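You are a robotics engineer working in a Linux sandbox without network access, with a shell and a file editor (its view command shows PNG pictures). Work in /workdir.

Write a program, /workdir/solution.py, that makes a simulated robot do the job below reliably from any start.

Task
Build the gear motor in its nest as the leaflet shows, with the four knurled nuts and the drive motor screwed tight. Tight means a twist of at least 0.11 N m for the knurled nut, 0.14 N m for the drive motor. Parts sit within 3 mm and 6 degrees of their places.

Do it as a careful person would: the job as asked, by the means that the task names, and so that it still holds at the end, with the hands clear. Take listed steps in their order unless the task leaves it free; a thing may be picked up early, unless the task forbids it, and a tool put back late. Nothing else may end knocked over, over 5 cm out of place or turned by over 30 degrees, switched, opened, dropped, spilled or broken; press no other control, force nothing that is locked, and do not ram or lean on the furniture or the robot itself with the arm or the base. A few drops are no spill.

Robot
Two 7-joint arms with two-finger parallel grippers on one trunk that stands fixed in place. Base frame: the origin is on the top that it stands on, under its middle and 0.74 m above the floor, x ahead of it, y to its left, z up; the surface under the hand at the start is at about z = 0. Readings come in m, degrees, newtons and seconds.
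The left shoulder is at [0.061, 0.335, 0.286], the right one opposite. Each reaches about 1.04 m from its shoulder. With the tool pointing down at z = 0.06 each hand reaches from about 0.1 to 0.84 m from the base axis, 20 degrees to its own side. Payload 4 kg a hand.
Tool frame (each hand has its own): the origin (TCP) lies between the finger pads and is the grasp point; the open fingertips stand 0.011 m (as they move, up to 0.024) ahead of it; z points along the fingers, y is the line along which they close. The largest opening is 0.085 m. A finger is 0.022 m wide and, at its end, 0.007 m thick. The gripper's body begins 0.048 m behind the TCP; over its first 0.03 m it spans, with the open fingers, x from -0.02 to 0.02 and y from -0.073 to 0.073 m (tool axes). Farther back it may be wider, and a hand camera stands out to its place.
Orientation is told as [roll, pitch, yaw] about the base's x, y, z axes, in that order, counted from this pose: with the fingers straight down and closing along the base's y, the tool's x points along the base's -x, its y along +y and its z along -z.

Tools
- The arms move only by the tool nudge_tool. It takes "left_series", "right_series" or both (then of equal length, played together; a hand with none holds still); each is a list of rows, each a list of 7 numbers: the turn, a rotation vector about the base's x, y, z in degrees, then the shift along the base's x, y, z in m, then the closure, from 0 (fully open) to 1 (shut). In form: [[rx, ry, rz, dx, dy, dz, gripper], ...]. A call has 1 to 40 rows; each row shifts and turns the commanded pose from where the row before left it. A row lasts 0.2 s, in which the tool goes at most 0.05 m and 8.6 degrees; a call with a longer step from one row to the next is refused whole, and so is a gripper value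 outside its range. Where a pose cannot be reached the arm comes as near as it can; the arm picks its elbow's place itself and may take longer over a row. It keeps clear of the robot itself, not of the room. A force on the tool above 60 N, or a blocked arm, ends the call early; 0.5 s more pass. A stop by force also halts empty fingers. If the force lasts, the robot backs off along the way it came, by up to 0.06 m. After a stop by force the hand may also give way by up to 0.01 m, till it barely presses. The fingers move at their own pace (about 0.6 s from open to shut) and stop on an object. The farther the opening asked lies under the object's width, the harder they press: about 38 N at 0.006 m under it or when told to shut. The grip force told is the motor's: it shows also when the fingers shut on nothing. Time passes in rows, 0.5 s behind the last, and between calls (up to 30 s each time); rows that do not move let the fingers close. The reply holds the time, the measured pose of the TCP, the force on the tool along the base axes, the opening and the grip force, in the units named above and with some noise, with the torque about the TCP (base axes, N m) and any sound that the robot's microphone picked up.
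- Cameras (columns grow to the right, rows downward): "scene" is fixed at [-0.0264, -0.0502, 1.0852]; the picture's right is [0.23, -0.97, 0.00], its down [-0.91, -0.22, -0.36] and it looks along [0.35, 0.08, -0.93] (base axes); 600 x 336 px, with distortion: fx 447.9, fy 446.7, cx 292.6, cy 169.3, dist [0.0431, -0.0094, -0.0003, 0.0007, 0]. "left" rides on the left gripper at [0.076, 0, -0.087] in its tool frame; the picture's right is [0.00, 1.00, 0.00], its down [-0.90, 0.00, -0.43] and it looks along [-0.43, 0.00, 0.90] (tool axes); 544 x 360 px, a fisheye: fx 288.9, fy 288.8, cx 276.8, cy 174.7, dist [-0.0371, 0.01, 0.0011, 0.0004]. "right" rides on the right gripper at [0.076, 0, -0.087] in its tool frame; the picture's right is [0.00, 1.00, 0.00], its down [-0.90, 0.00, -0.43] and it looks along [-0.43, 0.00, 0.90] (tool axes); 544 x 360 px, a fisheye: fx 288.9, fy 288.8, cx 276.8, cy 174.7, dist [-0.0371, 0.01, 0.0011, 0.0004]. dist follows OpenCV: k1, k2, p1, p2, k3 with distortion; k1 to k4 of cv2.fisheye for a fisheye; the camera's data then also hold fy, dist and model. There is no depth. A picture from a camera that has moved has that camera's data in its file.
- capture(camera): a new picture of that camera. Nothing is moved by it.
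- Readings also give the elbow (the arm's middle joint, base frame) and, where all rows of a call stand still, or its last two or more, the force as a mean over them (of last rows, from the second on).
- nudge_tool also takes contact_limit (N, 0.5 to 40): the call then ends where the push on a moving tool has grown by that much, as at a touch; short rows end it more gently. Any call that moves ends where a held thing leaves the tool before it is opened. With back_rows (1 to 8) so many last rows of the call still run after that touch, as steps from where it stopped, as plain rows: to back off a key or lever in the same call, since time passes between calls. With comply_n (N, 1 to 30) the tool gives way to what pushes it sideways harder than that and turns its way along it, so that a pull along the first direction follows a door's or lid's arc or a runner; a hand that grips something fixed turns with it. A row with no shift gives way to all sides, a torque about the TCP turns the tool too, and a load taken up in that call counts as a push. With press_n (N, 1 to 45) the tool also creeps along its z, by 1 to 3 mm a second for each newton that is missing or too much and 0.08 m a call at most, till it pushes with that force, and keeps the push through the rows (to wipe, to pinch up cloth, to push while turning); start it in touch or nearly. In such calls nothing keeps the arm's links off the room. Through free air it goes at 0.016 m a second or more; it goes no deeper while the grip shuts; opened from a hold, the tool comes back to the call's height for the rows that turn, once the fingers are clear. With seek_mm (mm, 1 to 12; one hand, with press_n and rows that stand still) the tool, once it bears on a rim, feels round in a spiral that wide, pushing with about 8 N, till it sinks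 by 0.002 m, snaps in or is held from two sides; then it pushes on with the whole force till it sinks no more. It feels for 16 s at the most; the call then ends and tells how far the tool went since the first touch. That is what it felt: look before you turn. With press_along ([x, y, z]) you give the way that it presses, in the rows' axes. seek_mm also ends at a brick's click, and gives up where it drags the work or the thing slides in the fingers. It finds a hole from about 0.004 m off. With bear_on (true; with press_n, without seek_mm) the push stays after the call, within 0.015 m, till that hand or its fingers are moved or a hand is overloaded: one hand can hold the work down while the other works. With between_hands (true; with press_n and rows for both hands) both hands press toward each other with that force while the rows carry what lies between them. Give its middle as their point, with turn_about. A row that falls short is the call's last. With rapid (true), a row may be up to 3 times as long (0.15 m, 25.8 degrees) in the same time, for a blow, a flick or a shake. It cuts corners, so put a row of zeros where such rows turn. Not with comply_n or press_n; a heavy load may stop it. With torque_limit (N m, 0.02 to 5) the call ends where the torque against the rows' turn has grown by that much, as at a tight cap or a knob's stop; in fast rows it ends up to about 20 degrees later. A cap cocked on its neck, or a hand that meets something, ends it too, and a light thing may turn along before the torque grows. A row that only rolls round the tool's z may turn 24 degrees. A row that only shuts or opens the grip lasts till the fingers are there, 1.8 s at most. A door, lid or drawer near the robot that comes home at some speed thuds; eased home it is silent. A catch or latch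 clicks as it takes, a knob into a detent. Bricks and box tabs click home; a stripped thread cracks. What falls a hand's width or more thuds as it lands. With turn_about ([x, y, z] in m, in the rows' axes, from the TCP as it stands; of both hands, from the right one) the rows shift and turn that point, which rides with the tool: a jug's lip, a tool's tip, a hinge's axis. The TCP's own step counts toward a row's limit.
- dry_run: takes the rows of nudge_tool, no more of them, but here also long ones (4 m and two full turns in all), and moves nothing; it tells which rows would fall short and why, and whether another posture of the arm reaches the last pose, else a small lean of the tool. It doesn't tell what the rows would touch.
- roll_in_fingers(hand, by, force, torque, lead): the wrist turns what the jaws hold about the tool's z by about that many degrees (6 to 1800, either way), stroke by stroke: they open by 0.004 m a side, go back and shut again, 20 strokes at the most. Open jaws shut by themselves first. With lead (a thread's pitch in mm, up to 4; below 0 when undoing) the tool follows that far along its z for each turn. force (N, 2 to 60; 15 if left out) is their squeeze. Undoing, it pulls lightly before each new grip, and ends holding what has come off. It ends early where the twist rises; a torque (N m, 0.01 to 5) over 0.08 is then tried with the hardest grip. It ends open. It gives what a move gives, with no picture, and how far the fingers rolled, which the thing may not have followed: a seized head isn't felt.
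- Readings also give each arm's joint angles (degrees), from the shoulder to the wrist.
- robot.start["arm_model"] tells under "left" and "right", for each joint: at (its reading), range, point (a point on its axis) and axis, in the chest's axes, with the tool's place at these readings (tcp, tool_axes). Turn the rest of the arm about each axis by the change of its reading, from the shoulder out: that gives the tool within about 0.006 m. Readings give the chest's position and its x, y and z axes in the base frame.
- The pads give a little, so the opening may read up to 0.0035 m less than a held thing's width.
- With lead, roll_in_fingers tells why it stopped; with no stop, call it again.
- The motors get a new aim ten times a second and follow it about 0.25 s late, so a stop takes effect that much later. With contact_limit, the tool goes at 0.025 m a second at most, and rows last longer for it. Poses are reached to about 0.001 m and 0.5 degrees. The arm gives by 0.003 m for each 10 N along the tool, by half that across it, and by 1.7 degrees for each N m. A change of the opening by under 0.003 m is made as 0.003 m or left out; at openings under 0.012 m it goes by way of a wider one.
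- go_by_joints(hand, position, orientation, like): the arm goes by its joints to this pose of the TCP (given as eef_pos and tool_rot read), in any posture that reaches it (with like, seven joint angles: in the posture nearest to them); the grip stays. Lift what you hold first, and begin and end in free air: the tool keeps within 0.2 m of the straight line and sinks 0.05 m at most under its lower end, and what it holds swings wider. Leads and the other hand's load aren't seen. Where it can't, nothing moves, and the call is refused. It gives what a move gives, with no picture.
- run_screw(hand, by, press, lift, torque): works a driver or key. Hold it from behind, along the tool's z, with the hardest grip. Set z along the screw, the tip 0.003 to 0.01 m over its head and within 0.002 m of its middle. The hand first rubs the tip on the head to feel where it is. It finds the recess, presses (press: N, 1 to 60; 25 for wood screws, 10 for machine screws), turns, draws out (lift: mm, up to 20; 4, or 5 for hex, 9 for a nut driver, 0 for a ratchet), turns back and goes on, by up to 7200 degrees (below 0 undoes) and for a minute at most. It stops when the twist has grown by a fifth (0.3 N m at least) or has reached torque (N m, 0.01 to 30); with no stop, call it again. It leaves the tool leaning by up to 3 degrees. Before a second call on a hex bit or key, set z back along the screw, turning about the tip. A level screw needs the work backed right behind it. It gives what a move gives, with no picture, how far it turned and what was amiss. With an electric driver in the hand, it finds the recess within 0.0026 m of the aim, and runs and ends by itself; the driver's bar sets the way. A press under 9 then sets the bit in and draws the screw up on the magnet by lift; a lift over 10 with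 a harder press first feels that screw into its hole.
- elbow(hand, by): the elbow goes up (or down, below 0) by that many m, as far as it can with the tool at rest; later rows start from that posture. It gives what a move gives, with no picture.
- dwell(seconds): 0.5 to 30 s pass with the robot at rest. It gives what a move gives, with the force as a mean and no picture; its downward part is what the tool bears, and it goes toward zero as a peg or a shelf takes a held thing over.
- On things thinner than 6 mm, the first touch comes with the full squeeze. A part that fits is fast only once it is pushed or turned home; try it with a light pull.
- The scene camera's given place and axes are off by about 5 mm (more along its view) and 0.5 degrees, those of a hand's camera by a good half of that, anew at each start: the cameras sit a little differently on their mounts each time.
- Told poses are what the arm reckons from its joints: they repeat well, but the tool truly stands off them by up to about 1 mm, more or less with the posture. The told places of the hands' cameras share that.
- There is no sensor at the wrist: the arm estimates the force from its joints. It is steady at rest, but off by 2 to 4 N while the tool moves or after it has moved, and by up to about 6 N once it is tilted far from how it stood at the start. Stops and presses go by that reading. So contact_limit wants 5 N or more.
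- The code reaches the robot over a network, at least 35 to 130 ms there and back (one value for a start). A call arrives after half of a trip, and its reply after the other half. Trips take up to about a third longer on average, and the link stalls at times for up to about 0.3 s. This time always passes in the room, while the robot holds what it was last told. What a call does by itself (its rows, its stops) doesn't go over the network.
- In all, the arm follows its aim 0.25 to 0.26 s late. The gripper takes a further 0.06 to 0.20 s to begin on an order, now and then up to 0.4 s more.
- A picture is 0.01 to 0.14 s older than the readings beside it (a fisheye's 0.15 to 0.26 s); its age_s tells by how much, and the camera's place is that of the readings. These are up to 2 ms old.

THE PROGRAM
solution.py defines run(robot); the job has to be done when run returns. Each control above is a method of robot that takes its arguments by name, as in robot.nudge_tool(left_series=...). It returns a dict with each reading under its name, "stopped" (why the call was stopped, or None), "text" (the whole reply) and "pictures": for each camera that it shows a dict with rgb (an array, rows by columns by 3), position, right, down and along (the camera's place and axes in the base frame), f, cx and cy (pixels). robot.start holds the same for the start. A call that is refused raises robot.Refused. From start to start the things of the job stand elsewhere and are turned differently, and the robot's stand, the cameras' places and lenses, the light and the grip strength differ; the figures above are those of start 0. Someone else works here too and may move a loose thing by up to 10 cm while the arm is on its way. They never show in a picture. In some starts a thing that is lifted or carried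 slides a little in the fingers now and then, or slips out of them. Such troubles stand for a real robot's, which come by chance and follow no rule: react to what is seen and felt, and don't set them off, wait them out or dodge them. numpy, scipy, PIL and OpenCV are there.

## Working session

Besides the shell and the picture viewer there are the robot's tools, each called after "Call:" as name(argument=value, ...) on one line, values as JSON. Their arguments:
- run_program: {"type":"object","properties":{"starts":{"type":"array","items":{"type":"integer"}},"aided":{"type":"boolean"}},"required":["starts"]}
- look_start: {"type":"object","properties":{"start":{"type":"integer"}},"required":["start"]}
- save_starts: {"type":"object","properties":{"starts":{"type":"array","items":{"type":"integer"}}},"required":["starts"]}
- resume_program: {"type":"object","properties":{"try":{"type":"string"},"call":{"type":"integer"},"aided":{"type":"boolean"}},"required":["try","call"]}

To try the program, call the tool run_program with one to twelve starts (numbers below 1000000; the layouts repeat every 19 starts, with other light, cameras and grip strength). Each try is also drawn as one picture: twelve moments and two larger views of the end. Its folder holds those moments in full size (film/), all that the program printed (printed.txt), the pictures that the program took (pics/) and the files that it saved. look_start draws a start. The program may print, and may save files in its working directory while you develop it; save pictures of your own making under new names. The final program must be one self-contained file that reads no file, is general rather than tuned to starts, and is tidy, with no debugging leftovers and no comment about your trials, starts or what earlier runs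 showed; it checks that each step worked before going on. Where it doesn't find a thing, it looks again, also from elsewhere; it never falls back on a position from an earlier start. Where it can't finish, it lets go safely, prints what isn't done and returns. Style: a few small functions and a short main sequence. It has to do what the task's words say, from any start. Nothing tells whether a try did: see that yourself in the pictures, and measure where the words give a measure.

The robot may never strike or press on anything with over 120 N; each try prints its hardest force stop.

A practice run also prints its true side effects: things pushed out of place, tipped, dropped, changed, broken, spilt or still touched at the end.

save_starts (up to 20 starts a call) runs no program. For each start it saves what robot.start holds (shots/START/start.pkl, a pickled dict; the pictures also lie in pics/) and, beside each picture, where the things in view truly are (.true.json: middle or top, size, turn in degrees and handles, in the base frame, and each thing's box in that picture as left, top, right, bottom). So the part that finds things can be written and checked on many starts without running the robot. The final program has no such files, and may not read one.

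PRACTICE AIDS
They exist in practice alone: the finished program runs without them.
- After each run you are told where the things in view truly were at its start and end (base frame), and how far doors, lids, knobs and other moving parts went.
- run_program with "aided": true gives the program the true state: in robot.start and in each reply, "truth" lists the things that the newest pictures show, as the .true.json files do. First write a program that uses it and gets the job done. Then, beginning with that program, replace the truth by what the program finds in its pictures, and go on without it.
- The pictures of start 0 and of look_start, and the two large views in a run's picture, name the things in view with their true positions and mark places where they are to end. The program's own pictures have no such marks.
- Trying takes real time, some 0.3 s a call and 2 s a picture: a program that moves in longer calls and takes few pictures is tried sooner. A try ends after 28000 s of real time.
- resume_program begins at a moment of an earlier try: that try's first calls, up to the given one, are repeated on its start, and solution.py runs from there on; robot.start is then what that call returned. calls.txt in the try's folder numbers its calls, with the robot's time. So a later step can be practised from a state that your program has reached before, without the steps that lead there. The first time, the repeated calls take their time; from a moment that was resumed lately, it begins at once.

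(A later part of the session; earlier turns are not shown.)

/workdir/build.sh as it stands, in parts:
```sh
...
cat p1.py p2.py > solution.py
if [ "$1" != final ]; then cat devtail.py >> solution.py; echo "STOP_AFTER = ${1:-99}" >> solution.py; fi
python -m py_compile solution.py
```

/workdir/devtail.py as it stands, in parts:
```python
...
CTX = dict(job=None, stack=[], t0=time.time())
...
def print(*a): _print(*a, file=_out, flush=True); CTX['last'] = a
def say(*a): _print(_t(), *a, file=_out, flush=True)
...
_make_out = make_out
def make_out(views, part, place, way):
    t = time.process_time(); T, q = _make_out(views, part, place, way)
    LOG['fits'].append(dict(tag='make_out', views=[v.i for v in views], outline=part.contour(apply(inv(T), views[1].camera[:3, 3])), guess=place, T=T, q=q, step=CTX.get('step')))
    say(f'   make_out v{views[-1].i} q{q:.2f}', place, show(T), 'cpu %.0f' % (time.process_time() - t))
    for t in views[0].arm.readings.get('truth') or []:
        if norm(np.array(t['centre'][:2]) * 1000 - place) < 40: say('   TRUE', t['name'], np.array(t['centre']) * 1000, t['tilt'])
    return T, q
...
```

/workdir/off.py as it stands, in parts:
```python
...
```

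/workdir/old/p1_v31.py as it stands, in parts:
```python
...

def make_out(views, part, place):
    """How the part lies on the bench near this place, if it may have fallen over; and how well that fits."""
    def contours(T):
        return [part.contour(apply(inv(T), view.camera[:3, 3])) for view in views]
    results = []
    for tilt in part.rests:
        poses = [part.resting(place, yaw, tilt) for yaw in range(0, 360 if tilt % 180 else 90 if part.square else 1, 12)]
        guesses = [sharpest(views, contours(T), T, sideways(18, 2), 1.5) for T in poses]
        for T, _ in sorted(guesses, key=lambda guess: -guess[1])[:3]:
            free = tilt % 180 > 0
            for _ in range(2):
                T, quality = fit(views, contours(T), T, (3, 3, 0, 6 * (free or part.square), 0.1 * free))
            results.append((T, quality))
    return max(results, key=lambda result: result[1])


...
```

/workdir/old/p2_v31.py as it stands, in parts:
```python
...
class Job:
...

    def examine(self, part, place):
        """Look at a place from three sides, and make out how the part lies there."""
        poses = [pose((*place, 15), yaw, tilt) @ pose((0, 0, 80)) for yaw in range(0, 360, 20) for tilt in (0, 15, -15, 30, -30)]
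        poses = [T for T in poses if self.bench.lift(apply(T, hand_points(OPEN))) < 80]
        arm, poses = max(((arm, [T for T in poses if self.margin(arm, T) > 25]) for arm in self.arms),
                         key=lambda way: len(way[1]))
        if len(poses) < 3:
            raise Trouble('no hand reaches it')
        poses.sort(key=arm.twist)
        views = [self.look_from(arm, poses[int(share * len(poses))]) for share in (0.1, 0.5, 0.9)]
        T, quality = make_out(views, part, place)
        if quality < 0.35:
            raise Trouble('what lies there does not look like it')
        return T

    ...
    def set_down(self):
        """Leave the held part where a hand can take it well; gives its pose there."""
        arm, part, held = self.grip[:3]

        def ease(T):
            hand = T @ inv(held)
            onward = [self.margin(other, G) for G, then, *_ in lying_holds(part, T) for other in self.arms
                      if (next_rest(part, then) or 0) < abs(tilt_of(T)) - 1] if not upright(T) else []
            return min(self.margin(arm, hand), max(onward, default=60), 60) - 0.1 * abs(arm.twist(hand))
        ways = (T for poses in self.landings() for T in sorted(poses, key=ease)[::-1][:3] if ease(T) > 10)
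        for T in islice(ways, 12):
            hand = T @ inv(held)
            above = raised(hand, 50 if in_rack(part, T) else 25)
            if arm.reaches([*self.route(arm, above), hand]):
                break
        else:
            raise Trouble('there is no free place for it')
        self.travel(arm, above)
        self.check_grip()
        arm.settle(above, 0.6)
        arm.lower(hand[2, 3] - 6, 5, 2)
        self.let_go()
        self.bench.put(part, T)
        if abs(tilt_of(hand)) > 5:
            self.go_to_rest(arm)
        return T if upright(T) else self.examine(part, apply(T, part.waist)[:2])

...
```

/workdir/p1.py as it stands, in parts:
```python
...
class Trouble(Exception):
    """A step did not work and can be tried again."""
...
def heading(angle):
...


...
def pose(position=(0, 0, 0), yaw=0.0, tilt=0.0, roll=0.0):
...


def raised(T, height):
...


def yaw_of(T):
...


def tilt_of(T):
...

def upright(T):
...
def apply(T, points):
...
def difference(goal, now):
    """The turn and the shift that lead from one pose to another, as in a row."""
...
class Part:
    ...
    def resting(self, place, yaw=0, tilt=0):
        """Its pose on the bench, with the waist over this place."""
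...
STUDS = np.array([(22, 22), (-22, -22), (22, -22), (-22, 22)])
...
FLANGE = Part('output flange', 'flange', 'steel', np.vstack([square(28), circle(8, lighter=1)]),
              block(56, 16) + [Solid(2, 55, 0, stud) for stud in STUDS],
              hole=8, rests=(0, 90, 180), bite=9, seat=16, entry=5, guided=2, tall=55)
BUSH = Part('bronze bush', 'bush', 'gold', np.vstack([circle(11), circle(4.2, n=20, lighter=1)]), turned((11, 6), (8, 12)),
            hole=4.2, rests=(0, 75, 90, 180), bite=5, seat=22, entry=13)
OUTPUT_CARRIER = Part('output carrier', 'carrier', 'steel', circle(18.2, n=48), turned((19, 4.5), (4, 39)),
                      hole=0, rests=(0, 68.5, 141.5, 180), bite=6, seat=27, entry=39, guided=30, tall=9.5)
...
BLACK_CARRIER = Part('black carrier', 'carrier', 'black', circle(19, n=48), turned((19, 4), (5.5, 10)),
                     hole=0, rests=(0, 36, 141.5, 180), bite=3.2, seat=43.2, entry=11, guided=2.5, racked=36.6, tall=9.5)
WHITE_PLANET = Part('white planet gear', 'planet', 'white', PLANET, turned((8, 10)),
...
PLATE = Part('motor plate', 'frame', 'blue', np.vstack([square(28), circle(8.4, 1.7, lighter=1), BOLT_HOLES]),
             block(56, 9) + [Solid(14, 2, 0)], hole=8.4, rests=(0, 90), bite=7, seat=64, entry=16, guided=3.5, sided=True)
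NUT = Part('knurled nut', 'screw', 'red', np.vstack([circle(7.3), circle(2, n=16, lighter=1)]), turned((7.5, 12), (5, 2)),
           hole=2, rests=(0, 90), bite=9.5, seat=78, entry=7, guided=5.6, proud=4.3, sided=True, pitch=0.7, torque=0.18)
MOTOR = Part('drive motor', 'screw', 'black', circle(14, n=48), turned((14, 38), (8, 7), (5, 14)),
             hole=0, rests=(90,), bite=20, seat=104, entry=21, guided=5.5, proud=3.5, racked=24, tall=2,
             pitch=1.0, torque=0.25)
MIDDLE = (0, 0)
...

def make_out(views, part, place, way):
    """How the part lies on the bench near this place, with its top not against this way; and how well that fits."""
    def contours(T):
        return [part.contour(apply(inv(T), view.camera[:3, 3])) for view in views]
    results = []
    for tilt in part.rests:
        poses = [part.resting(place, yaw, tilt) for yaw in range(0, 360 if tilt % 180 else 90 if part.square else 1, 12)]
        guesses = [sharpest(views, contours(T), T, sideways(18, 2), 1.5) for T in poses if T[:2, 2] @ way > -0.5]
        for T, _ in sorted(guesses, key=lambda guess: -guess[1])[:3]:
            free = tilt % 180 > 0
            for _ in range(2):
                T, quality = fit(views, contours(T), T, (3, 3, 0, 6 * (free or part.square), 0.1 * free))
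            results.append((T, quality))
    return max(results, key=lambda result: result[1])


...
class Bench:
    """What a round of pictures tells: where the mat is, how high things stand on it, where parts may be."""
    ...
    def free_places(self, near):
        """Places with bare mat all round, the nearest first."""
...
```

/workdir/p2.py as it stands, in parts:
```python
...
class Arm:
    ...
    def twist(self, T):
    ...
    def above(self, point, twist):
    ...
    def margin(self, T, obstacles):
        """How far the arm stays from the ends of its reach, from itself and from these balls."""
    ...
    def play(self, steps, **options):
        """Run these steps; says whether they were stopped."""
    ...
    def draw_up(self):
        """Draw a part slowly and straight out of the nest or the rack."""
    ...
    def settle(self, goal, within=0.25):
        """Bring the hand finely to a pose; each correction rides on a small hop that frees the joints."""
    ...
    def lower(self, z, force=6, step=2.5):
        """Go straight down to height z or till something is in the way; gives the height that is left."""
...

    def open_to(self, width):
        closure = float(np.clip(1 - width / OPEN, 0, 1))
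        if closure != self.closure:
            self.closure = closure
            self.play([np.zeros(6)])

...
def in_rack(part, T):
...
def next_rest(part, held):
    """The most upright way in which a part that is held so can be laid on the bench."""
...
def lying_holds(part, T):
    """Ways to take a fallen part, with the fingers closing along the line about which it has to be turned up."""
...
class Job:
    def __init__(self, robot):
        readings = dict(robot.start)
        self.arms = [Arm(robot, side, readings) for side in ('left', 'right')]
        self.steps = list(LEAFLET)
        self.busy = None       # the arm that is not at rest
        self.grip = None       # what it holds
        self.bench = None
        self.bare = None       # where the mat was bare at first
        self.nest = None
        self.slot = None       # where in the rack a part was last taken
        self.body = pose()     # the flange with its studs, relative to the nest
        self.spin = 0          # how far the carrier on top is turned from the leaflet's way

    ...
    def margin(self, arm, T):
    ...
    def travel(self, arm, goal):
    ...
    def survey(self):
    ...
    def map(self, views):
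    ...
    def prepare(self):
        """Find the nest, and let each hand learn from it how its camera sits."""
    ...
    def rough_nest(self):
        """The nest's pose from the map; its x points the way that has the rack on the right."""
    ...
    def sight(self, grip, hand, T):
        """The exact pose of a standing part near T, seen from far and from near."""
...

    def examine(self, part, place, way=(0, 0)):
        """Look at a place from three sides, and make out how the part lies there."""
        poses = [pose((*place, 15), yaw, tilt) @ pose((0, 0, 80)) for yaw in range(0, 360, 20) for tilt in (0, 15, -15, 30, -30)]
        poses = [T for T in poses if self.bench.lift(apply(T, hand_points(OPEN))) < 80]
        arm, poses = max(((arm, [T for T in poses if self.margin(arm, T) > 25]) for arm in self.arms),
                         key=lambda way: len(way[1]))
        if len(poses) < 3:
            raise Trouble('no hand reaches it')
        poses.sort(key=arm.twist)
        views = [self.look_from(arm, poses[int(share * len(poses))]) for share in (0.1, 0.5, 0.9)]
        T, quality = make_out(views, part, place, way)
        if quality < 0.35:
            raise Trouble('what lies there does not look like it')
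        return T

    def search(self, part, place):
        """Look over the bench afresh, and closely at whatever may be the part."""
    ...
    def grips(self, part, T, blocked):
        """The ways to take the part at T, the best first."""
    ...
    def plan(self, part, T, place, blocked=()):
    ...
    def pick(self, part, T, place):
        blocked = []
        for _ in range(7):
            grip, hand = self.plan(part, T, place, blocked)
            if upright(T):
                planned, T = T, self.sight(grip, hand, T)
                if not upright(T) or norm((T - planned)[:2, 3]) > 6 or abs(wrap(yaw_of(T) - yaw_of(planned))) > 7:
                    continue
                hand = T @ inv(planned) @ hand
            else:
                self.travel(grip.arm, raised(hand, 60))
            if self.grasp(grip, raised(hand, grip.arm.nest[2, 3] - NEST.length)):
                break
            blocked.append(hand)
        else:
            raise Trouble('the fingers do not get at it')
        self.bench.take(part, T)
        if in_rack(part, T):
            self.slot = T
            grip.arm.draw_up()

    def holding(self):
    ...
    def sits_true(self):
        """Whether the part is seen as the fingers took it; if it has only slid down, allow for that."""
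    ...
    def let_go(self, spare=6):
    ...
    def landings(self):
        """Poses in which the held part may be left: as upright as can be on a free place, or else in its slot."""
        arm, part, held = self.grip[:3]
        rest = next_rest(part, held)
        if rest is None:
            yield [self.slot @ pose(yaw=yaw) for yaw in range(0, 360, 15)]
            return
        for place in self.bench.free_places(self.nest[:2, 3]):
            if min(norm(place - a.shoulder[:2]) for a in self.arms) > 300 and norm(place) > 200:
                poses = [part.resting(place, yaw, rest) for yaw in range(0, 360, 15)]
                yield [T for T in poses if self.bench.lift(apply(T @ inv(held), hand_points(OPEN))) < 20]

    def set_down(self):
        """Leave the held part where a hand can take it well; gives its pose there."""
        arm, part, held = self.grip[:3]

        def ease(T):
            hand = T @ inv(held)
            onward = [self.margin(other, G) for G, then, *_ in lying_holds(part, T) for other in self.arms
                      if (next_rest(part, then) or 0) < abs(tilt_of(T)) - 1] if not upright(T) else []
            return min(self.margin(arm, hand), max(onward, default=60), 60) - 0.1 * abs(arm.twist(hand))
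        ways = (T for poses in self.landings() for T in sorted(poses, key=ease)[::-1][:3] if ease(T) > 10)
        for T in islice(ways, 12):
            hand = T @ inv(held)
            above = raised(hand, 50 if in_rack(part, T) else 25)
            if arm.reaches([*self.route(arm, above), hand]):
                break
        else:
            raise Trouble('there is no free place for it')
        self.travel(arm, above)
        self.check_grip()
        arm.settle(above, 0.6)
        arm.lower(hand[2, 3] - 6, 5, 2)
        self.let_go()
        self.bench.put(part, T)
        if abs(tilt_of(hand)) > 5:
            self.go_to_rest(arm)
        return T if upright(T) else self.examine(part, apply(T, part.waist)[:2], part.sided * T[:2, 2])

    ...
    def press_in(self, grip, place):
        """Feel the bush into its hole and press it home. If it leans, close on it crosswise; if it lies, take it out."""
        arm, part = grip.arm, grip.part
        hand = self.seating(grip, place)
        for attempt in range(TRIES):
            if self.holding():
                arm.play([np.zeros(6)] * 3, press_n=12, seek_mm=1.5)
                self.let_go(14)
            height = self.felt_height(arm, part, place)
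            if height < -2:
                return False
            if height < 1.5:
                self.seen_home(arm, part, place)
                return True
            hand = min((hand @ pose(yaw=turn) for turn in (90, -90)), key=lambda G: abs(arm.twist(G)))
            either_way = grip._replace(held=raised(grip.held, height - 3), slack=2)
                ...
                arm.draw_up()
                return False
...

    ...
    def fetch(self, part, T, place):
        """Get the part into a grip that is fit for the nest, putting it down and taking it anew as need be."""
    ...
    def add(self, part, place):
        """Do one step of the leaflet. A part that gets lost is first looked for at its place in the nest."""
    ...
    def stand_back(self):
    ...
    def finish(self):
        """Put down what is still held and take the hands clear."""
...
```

```bash
cd /workdir && python - <<'E'
def rep(a,b):
    global s
    assert s.count(a)==1,(a,s.count(a)); s=s.replace(a,b)
s=open('p1.py').read()
rep('''def make_out(views, part, place, way):
    """How the part lies on the bench near this place, with its top not against this way; and how well that fits."""
''','''def make_out(views, part, place):
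    """How the part lies on the bench near this place, if it may have fallen over; and how well that fits."""
''')
rep(" for T in poses if T[:2, 2] @ way > -0.5]"," for T in poses]")
rep("""    return max(results, key=lambda result: result[1])""","""    return max(results, key=lambda result: result[1] - 0.1 * upright(result[0]))""")
rep("rests=(0, 36, 141.5, 180)","rests=(0, 36, 90, 141.5, 180)")
open('p1.py','w').write(s)
s=open('p2.py').read()
rep("def examine(self, part, place, way=(0, 0)):","def examine(self, part, place):")
rep("make_out(views, part, place, way)","make_out(views, part, place)")
rep("self.examine(part, apply(T, part.waist)[:2], part.sided * T[:2, 2])","self.examine(part, apply(T, part.waist)[:2])")
rep("""        self.slot = None       # where in the rack a part was last taken
""","""        self.source = None     # where a part was last taken
""")
rep("""        if in_rack(part, T):
            self.slot = T
            grip.arm.draw_up()""","""        self.source = T
        if in_rack(part, T):
            grip.arm.draw_up()""")
rep("yield [self.slot @ pose(yaw=yaw)","yield [self.source @ pose(yaw=yaw)")
rep('''    def set_down(self):''','''    def leads_up(self, part, T):
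        """Whether the part, left so, stands, or lies in a new way from which the best grip turns it further up."""
        if upright(T):
            return True
        return norm(difference(T, self.source)[:3]) > 30 and any(
            (grip.direct or next_rest(part, grip.held) < abs(tilt_of(T)) - 1) and self.margin(grip.arm, hand) > 30
            for grip, hand in self.grips(part, T, ())[:1])

    def set_down(self):''')
rep("""            onward = [self.margin(other, G) for G, then, *_ in lying_holds(part, T) for other in self.arms
                      if (next_rest(part, then) or 0) < abs(tilt_of(T)) - 1] if not upright(T) else []
            return min(self.margin(arm, hand), max(onward, default=60), 60) - 0.1 * abs(arm.twist(hand))
        ways = (T for poses in self.landings() for T in sorted(poses, key=ease)[::-1][:3] if ease(T) > 10)
""","""            return min(self.margin(arm, hand), 60) - 0.1 * abs(arm.twist(hand))
        ways = (T for poses in self.landings()
                for T in islice((T for T in sorted(poses, key=ease)[::-1] if ease(T) > 10 and self.leads_up(part, T)), 3))
""")
open('p2.py','w').write(s)
s=open('devtail.py').read()
rep("def make_out(views, part, place, way):","def make_out(views, part, place):")
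rep("_make_out(views, part, place, way)","_make_out(views, part, place)")
open('devtail.py','w').write(s)
E
grep -n "slot" p2.py
cat > t_up.py <<'E'
# offline: from each rest of each part, follow plan -> landing until upright
from off import *
exec(open('p2.py').read())
class R: start={}
for i in eval(sys.argv[1]):
    V=survey(i); J=Job(R); J.map(V); N=J.rough_nest(); J.nest=N; J.map(V); B=J.bench
    for a in J.arms: a.nest=N
    rng=np.random.default_rng(i)
    for part in (FLANGE,BUSH,OUTPUT_CARRIER,BLACK_CARRIER,PLATE,NUT,MOTOR):
        t0=time.time(); F=B.free_places(N[:2,3]); T=part.resting(F[rng.integers(min(len(F),40))],rng.uniform(0,360),90 if part is MOTOR else 180); out=[]
        for step in range(6):
            G=J.grips(part,T,[])
            if not G: out.append('NO GRIP'); break
            g,h=G[0]; J.grip=g; J.source=T; arm,held=g.arm,g.held
            if g.direct: out.append('direct'); break
            def ease(T):
                hand=T@inv(held); return min(J.margin(arm,hand),60)-0.1*abs(arm.twist(hand))
            n=0; found=None
            for poses in J.landings():
                n+=1; found=next((T for T in sorted(poses,key=ease)[::-1] if ease(T)>10 and J.leads_up(part,T)),None)
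                if found is not None or n>60: break
            if found is None: out.append('NO PLACE'); break
            T=found; out.append(f'{arm.side[0]}{tilt_of(h):.0f}>{tilt_of(T):.0f}({n})')
            if upright(T): break
        print(i,part.name,' '.join(out),'%.0fs'%(time.time()-t0),flush=True)
E
(python t_up.py "[5,8,1]" > v/u1.txt &  python t_up.py "[14,10,7]" > v/u2.txt; wait); cat v/u1.txt v/u2.txt
```

```text
563:        """Poses in which the held part may be left: as upright as can be on a free place, or else in its slot."""
5 output flange r55>90(1) l-35>-0(1) 0s
5 bronze bush r-35>90(1) l-35>-0(1) 0s
5 output carrier r35>142(1) l-35>68(1) l-35>-0(1) 0s
5 black carrier r-35>90(1) l-35>-0(1) 0s
5 motor plate r55>90(1) l-35>-0(1) 0s
5 knurled nut r55>90(1) l-35>-0(1) 0s
5 drive motor direct 0s
8 output flange r-35>90(3) r-35>-0(1) 1s
8 bronze bush l55>90(1) l-0>75(1) r-20>-0(1) 0s
8 output carrier r-35>142(1) r-20>68(1) r-20>-0(1) 1s
8 black carrier l55>90(1) r-35>-0(1) 0s
8 motor plate r55>90(1) l-35>-0(1) 0s
8 knurled nut r55>90(1) l-35>-0(1) 0s
8 drive motor direct 0s
1 output flange r-35>90(1) l-35>-0(1) 0s
1 bronze bush r55>90(2) l-35>-0(1) 0s
1 output carrier l-35>142(1) l-20>68(1) l-20>-0(1) 0s
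1 black carrier r55>90(2) l-35>-0(1) 0s
1 motor plate r55>90(2) l-35>-0(1) 0s
1 knurled nut l-35>90(1) l-35>-0(1) 0s
1 drive motor direct 0s
14 output flange r55>90(1) l-35>-0(1) 0s
14 bronze bush r55>90(3) l-35>-0(1) 0s
14 output carrier l-35>142(1) l-20>68(1) l-20>-0(1) 0s
14 black carrier r55>90(1) l-35>-0(1) 0s
14 motor plate r55>90(1) l-35>-0(1) 0s
14 knurled nut r55>90(3) l-35>-0(1) 0s
14 drive motor r-0>90(51) direct 3s
10 output flange r55>90(3) l-35>-0(1) 1s
10 bronze bush r-35>90(1) l-0>75(1) l55>-0(1) 1s
10 output carrier r35>142(1) l-20>68(1) l-20>-0(1) 1s
10 black carrier r55>90(3) l-0>36(1) l-0>-0(1) 1s
10 motor plate r55>90(3) l-35>-0(1) 1s
10 knurled nut r55>90(3) l-35>-0(1) 1s
10 drive motor r-0>90(1) direct 0s
7 output flange r55>90(1) l55>-0(1) 0s
7 bronze bush l-35>90(1) l-35>-0(1) 0s
7 output carrier r35>142(11) r-20>68(1) l-35>-0(1) 1s
7 black carrier r55>90(1) l55>-0(1) 0s
7 motor plate l-35>90(1) l-35>-0(1) 0s
7 knurled nut r55>90(1) l55>-0(1) 0s
7 drive motor direct 0s
```

```bash
cd /workdir && python - <<'E'
def rep(a,b):
    global s
    assert s.count(a)==1,(a,s.count(a)); s=s.replace(a,b)
s=open('p2.py').read()
rep("""        self.source = None     # where a part was last taken
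""","""        self.source = None     # where a part was last taken
        self.slot = None       # where in the rack a part was last taken
""")
rep("""        if in_rack(part, T):
            grip.arm.draw_up()""","""        if in_rack(part, T):
            self.slot = T
            grip.arm.draw_up()""")
rep("yield [self.source @ pose(yaw=yaw)","yield [self.slot @ pose(yaw=yaw)")
open('p2.py','w').write(s)
E
for d in runs/030_*; do echo "# $d"; sed -n '/== bronze bush/,/in place: bronze/p' $d/log.txt | grep "press\|felt\|touch\|picked\|TROUB" | tail -n +2 | sed 's/  */ /g; s/ y-*[0-9.]*//; s/\[.the tool.*first touch//' | cut -c1-175 | head -9; done | head -90
```

```text
# runs/030_start19
 324 TROUBLE ['insert', 'go'] the right hand did not get where it was sent
 345 touch -4.76
 462 TROUBLE ['search', 'sight'] what lies there does not look like it
 472 TROUBLE ['search', 'sight'] what lies there does not look like it
 504 picked w21.1 f 34.6 [ 12.71 0. -24.66] t125.0
 572 picked w22.0 f 43.1 [ 0.24 -0. -18.17] t40.0
 612 picked w22.0 f 42.6 [ -0.23 0. -18.56]
 644 press 12 1.5 [-1.16 -0.11 47.66] [ 0.7 -1.4 7. ] ['the right tool went since the first touch: [-0.0005, -0.0001, -0.0052]']
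 656 felt 6.4
# runs/030_start20
 364 press 12 1.5 [-3.43 -0.27 44.64] [-2.4 1.6 6.7] ['the left tool went since the first touch: [-0.004, -0.0001, -0.0064]']
 374 felt 11.1
 376 touch 11.12
 390 picked w22.0 f 33.5 [ 0.52 0. -9.92]
 408 press 12 1.5 [-0.63 -0.06 39.54] [-0.3 0. 9.9] ['the left tool went since the first touch: [-0.0003, 0.0004, -0.0034]']
 422 felt 7.7
 425 press 20 None [ 1.17 -0.96 52.34] [-2.5 0.4 20.5] []
 427 press 32 None [ 1.38 -1.36 47.34] [-5.4 1.3 29. ] []
 429 press 45 None [ 1.48 -1.66 45.34] [-9.2 1.8 45.9] []
# runs/030_start21
 502 picked w20.9 f 22.2 [ -0.24 -0. -18.75]
 503 TROUBLE ['insert', 'go'] the left hand did not get where it was sent
 522 touch -4.57
 635 picked w21.1 f 22.1 [ -0.35 0. -19.04]
 666 press 12 1.5 [-0.45 0.74 41.04] [-2.1 -3.6 8.2] ['the right tool went since the first touch: [-0.0006, 0.0009, -0.0102]']
 680 felt 6.7
 682 press 20 None [ 0.35 0.94 51.54] [-3.5 -4.1 19.9] []
 684 press 32 None [-0.05 0.94 45.44] [-4.3 -6.4 32.1] []
 686 touch -0.27
# runs/030_start22
 464 picked w21.9 f 28.5 [ -0.32 0. -18.54]
 493 press 12 1.5 [ 1.43 0.78 43.14] t0.6 [4.7 1.1 7.3] ['the left tool went since the first touch: [0.001, 0.0005, -0.0078]']
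 504 felt 5.7
 506 press 20 None [-1.17 -0.12 48.54] [-3.9 -0.4 19.7] []
 508 press 32 None [-0.77 -0.52 45.14] [-5.6 -0.2 30.6] []
 509 touch -0.58
# runs/030_start23
 397 press 12 1.5 [ 0.88 -2.6 44.15] [0.2 1. 8.4] ['the right tool went since the first touch: [0.0007, -0.0023, -0.0073]']
 409 felt 8.0
 411 press 20 None [ 0.49 2.3 51.65] [-2.9 0.3 19.8] []
 413 press 32 None [ 0.69 2.4 45.45] [-4.2 -2.2 28.3] []
 414 touch -0.26
# runs/030_start24
 413 picked w21.2 f 19.8 [ -0.19 0. -18.95]
 444 press 12 1.5 [ 0.81 0.87 42.45] [-3.1 1. 7.7] ['the right tool went since the first touch: [0.0002, 0.0006, -0.0071]']
 455 felt 3.4
 457 press 20 None [ 0.61 -0.13 45.65] [-2.9 -4.2 19.9] []
 458 touch -0.06
# runs/030_start25
 358 TROUBLE ['set_down', 'go'] the left hand did not get where it was sent
 360 TROUBLE ['go_to_rest', 'go'] the left hand did not get where it was sent
 476 TROUBLE ['search', 'sight'] what lies there does not look like it
 495 TROUBLE ['search', 'sight'] what lies there does not look like it
 544 picked w21.2 f 18.7 [-10.14 -0. -26.4 ] t145.0
 546 TROUBLE ['set_down', 'go'] the left hand did not get where it was sent
 653 TROUBLE ['search', 'sight'] what lies there does not look like it
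 662 TROUBLE ['search', 'sight'] what lies there does not look like it
 712 picked w22.0 f 20.0 [ -0.35 0. -19.24] t30.0
# runs/030_start26
 357 press 12 1.5 [-1.14 0.09 44.84] [-0.5 -0.2 8.9] ['the right tool went since the first touch: [-0.0001, -0.0001, -0.0067]']
 368 felt 7.4
 370 press 20 None [-0.34 0.49 52.04] [-2.6 -6.1 20.9] []
 372 press 32 None [ 0.46 2.09 45.34] [-4. -6.9 32.1] []
 373 touch -0.37
# runs/030_start27
 376 press 12 1.5 [ 1.03 0.08 43.63] [-0.7 -0.5 7.3] ['the right tool went since the first touch: [0.0, 0.0004, -0.0058]']
 386 felt 3.2
 388 press 20 None [ 0.03 -0.83 45.43] [-3.1 -3.5 20. ] []
 390 touch -0.29
# runs/030_start28
 399 picked w21.8 f 37.2 [ 0.12 0. -19.15]
 427 press 12 1.5 [ 1.22 -0.85 45.95] [0. 0.6 6.5] ['the left tool went since the first touch: [0.0001, -0.0001, -0.0048]']
 437 felt 4.2
 439 press 20 None [-0.18 -0.05 46.85] [-2.8 1.1 19.1] []
 442 press 32 None [-0.08 0.05 45.55] [-5.9 3.5 30.9] []
 443 touch -0.16
# runs/030_start29
 349 press 12 1.5 [-0.49 3.63 44.46] [ 1. 0.2 12.1] ['the left tool went since the first touch: [-0.0008, 0.0041, -0.0078]']
 366 felt 10.9
 368 touch 10.94
 380 picked w21.8 f 33.4 [ 0.38 -0. -10.82]
 398 press 12 1.5 [ 0.62 0.03 39.96] [ 1.3 -0.5 7.7] ['the left tool went since the first touch: [0.0001, 0.0, -0.001]']
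 418 felt 6.6
 420 press 20 None [-0.28 -0.27 45.46] [-2.2 1.6 18.6] []
 422 touch -0.26
# runs/030_start30
 337 press 12 1.5 [ 0.2 -0.06 45.65] [-0.1 -0.8 4.8] ['the left tool went since the first touch: [0.0001, 0.0001, -0.005]']
 351 felt 5.6
 353 press 20 None [-0.1 -0.06 50.15] [-4.1 2.6 19.4] []
```

```bash
cd /workdir && python - <<'E'
def rep(a,b):
    global s
    assert s.count(a)==1,(a,s.count(a)); s=s.replace(a,b)
s=open('p2.py').read()
rep('''    def open_to(self, width):''','''    def rub_in(self):
        """Rub the held part round on a rim in a spiral, out and back, so that it drops into its hole; then push it in."""
        radii = np.r_[0, np.linspace(0.5, 1.6, 14), np.linspace(1.6, 0, 24), 0]
        spiral = (radii * heading(45 * np.arange(len(radii)))).T
        self.lower(self.pose[2, 3] - 5, 5, 1)
        self.play([(0, 0, 0, *step, 0) for step in np.diff(spiral, axis=0)], press_n=6)
        self.play([np.zeros(6)] * 10, press_n=14)

    def open_to(self, width):''')
rep("arm.play([np.zeros(6)] * 3, press_n=12, seek_mm=1.5)","arm.rub_in()")
open('p2.py','w').write(s)
E
cat > fliptail.py <<'E'


# ======== fault injection: aim the bush off; drop parts; turn parts over by telling the job that they lie upside down
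rng = np.random.default_rng()
_press_in = Job.press_in
def press_in(job, grip, place):
    if job.holding() and not CTX.get('injected'):
        CTX['injected'] = 1; arm = grip.arm; e = rng.uniform(0.5, 1.2) * heading(rng.uniform(0, 360))
        say('INJECT', e); arm.settle(arm.pose @ pose((*e, 0)), 0.15)
    return _press_in(job, grip, place)
Job.press_in = press_in
SKIP = []
_find, _strays = Bench.find, Bench.strays
def find(b, part, count=1, fringe=False):
    if part is not NUT or not SKIP or 'search' not in CTX['stack'][-1:]: return _find(b, part, count, fringe)
    return [T for T in _find(b, part, count + 3, fringe) if all(norm(T[:2, 3] - s) > 20 for s in SKIP)][:count]
Bench.find = find
Bench.strays = lambda b, part, *a: [p for p in _strays(b, part, *a) if all(norm(p - s) > 20 for s in SKIP)]
def _run(robot):
    job = Job(robot); job.prepare()
    for _ in range(2):
        try: job.add(*job.steps[0]); say('in place', job.steps.pop(0)[0].name)
        except Failure as e: say('FAILURE', e); job.finish()
    tests = [(NUT, 'drop'), [(BLACK_CARRIER, 'drop'), (BLACK_CARRIER, 'drop'), (PLATE, 'lie'), (NUT, 'lie')][rng.integers(4)]]
    for part, how in tests:
        CTX['step'] = part.name; say('==', part.name, how, 'real %.0f' % (time.time() - CTX['t0'])); CTX['stack'].append('test')
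        place = STUDS[0] if part is NUT else MIDDLE
        found = job.bench.find(part, 4); T = found[0] if found else None
        if part is NUT: SKIP[:] = [G[:2, 3] for G in found[1:]]
        for _ in range(5):
            try:
                if how == 'lie':
                    T = job.search(part, place) if T is None else job.sight(*job.plan(part, T, place), T)
                    T = part.resting(T[:2, 3], yaw_of(T), 180); how = None
                job.fetch(part, T, place)
                if how == 'drop':
                    arm = job.grip.arm; how = None
                    G = max((arm.above(np.array([*p, rng.uniform(110, 150)]), 0) @ pose(tilt=rng.uniform(0, 50)) for p in job.bench.free_places(job.nest[:2, 3])[:8]), key=lambda G: min(job.margin(arm, G), 60))
                    job.travel(arm, G); job.let_go(20); raise Trouble('dropped')
                say('   FETCHED'); job.travel(job.grip.arm, raised(job.grip.arm.pose, 80)); say('   sits', job.sits_true())
                job.set_down(); job.stand_back()
                break
            except Trouble as e:
                say('   RETRY', e); job.stand_back(); T = None
        else: job.finish(); job.grip = None
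    job.finish()
E
cat p1.py p2.py devtail.py fliptail.py > solution.py; echo "STOP_AFTER = 99" >> solution.py; python -m py_compile solution.py
```

```text
(no output)
```

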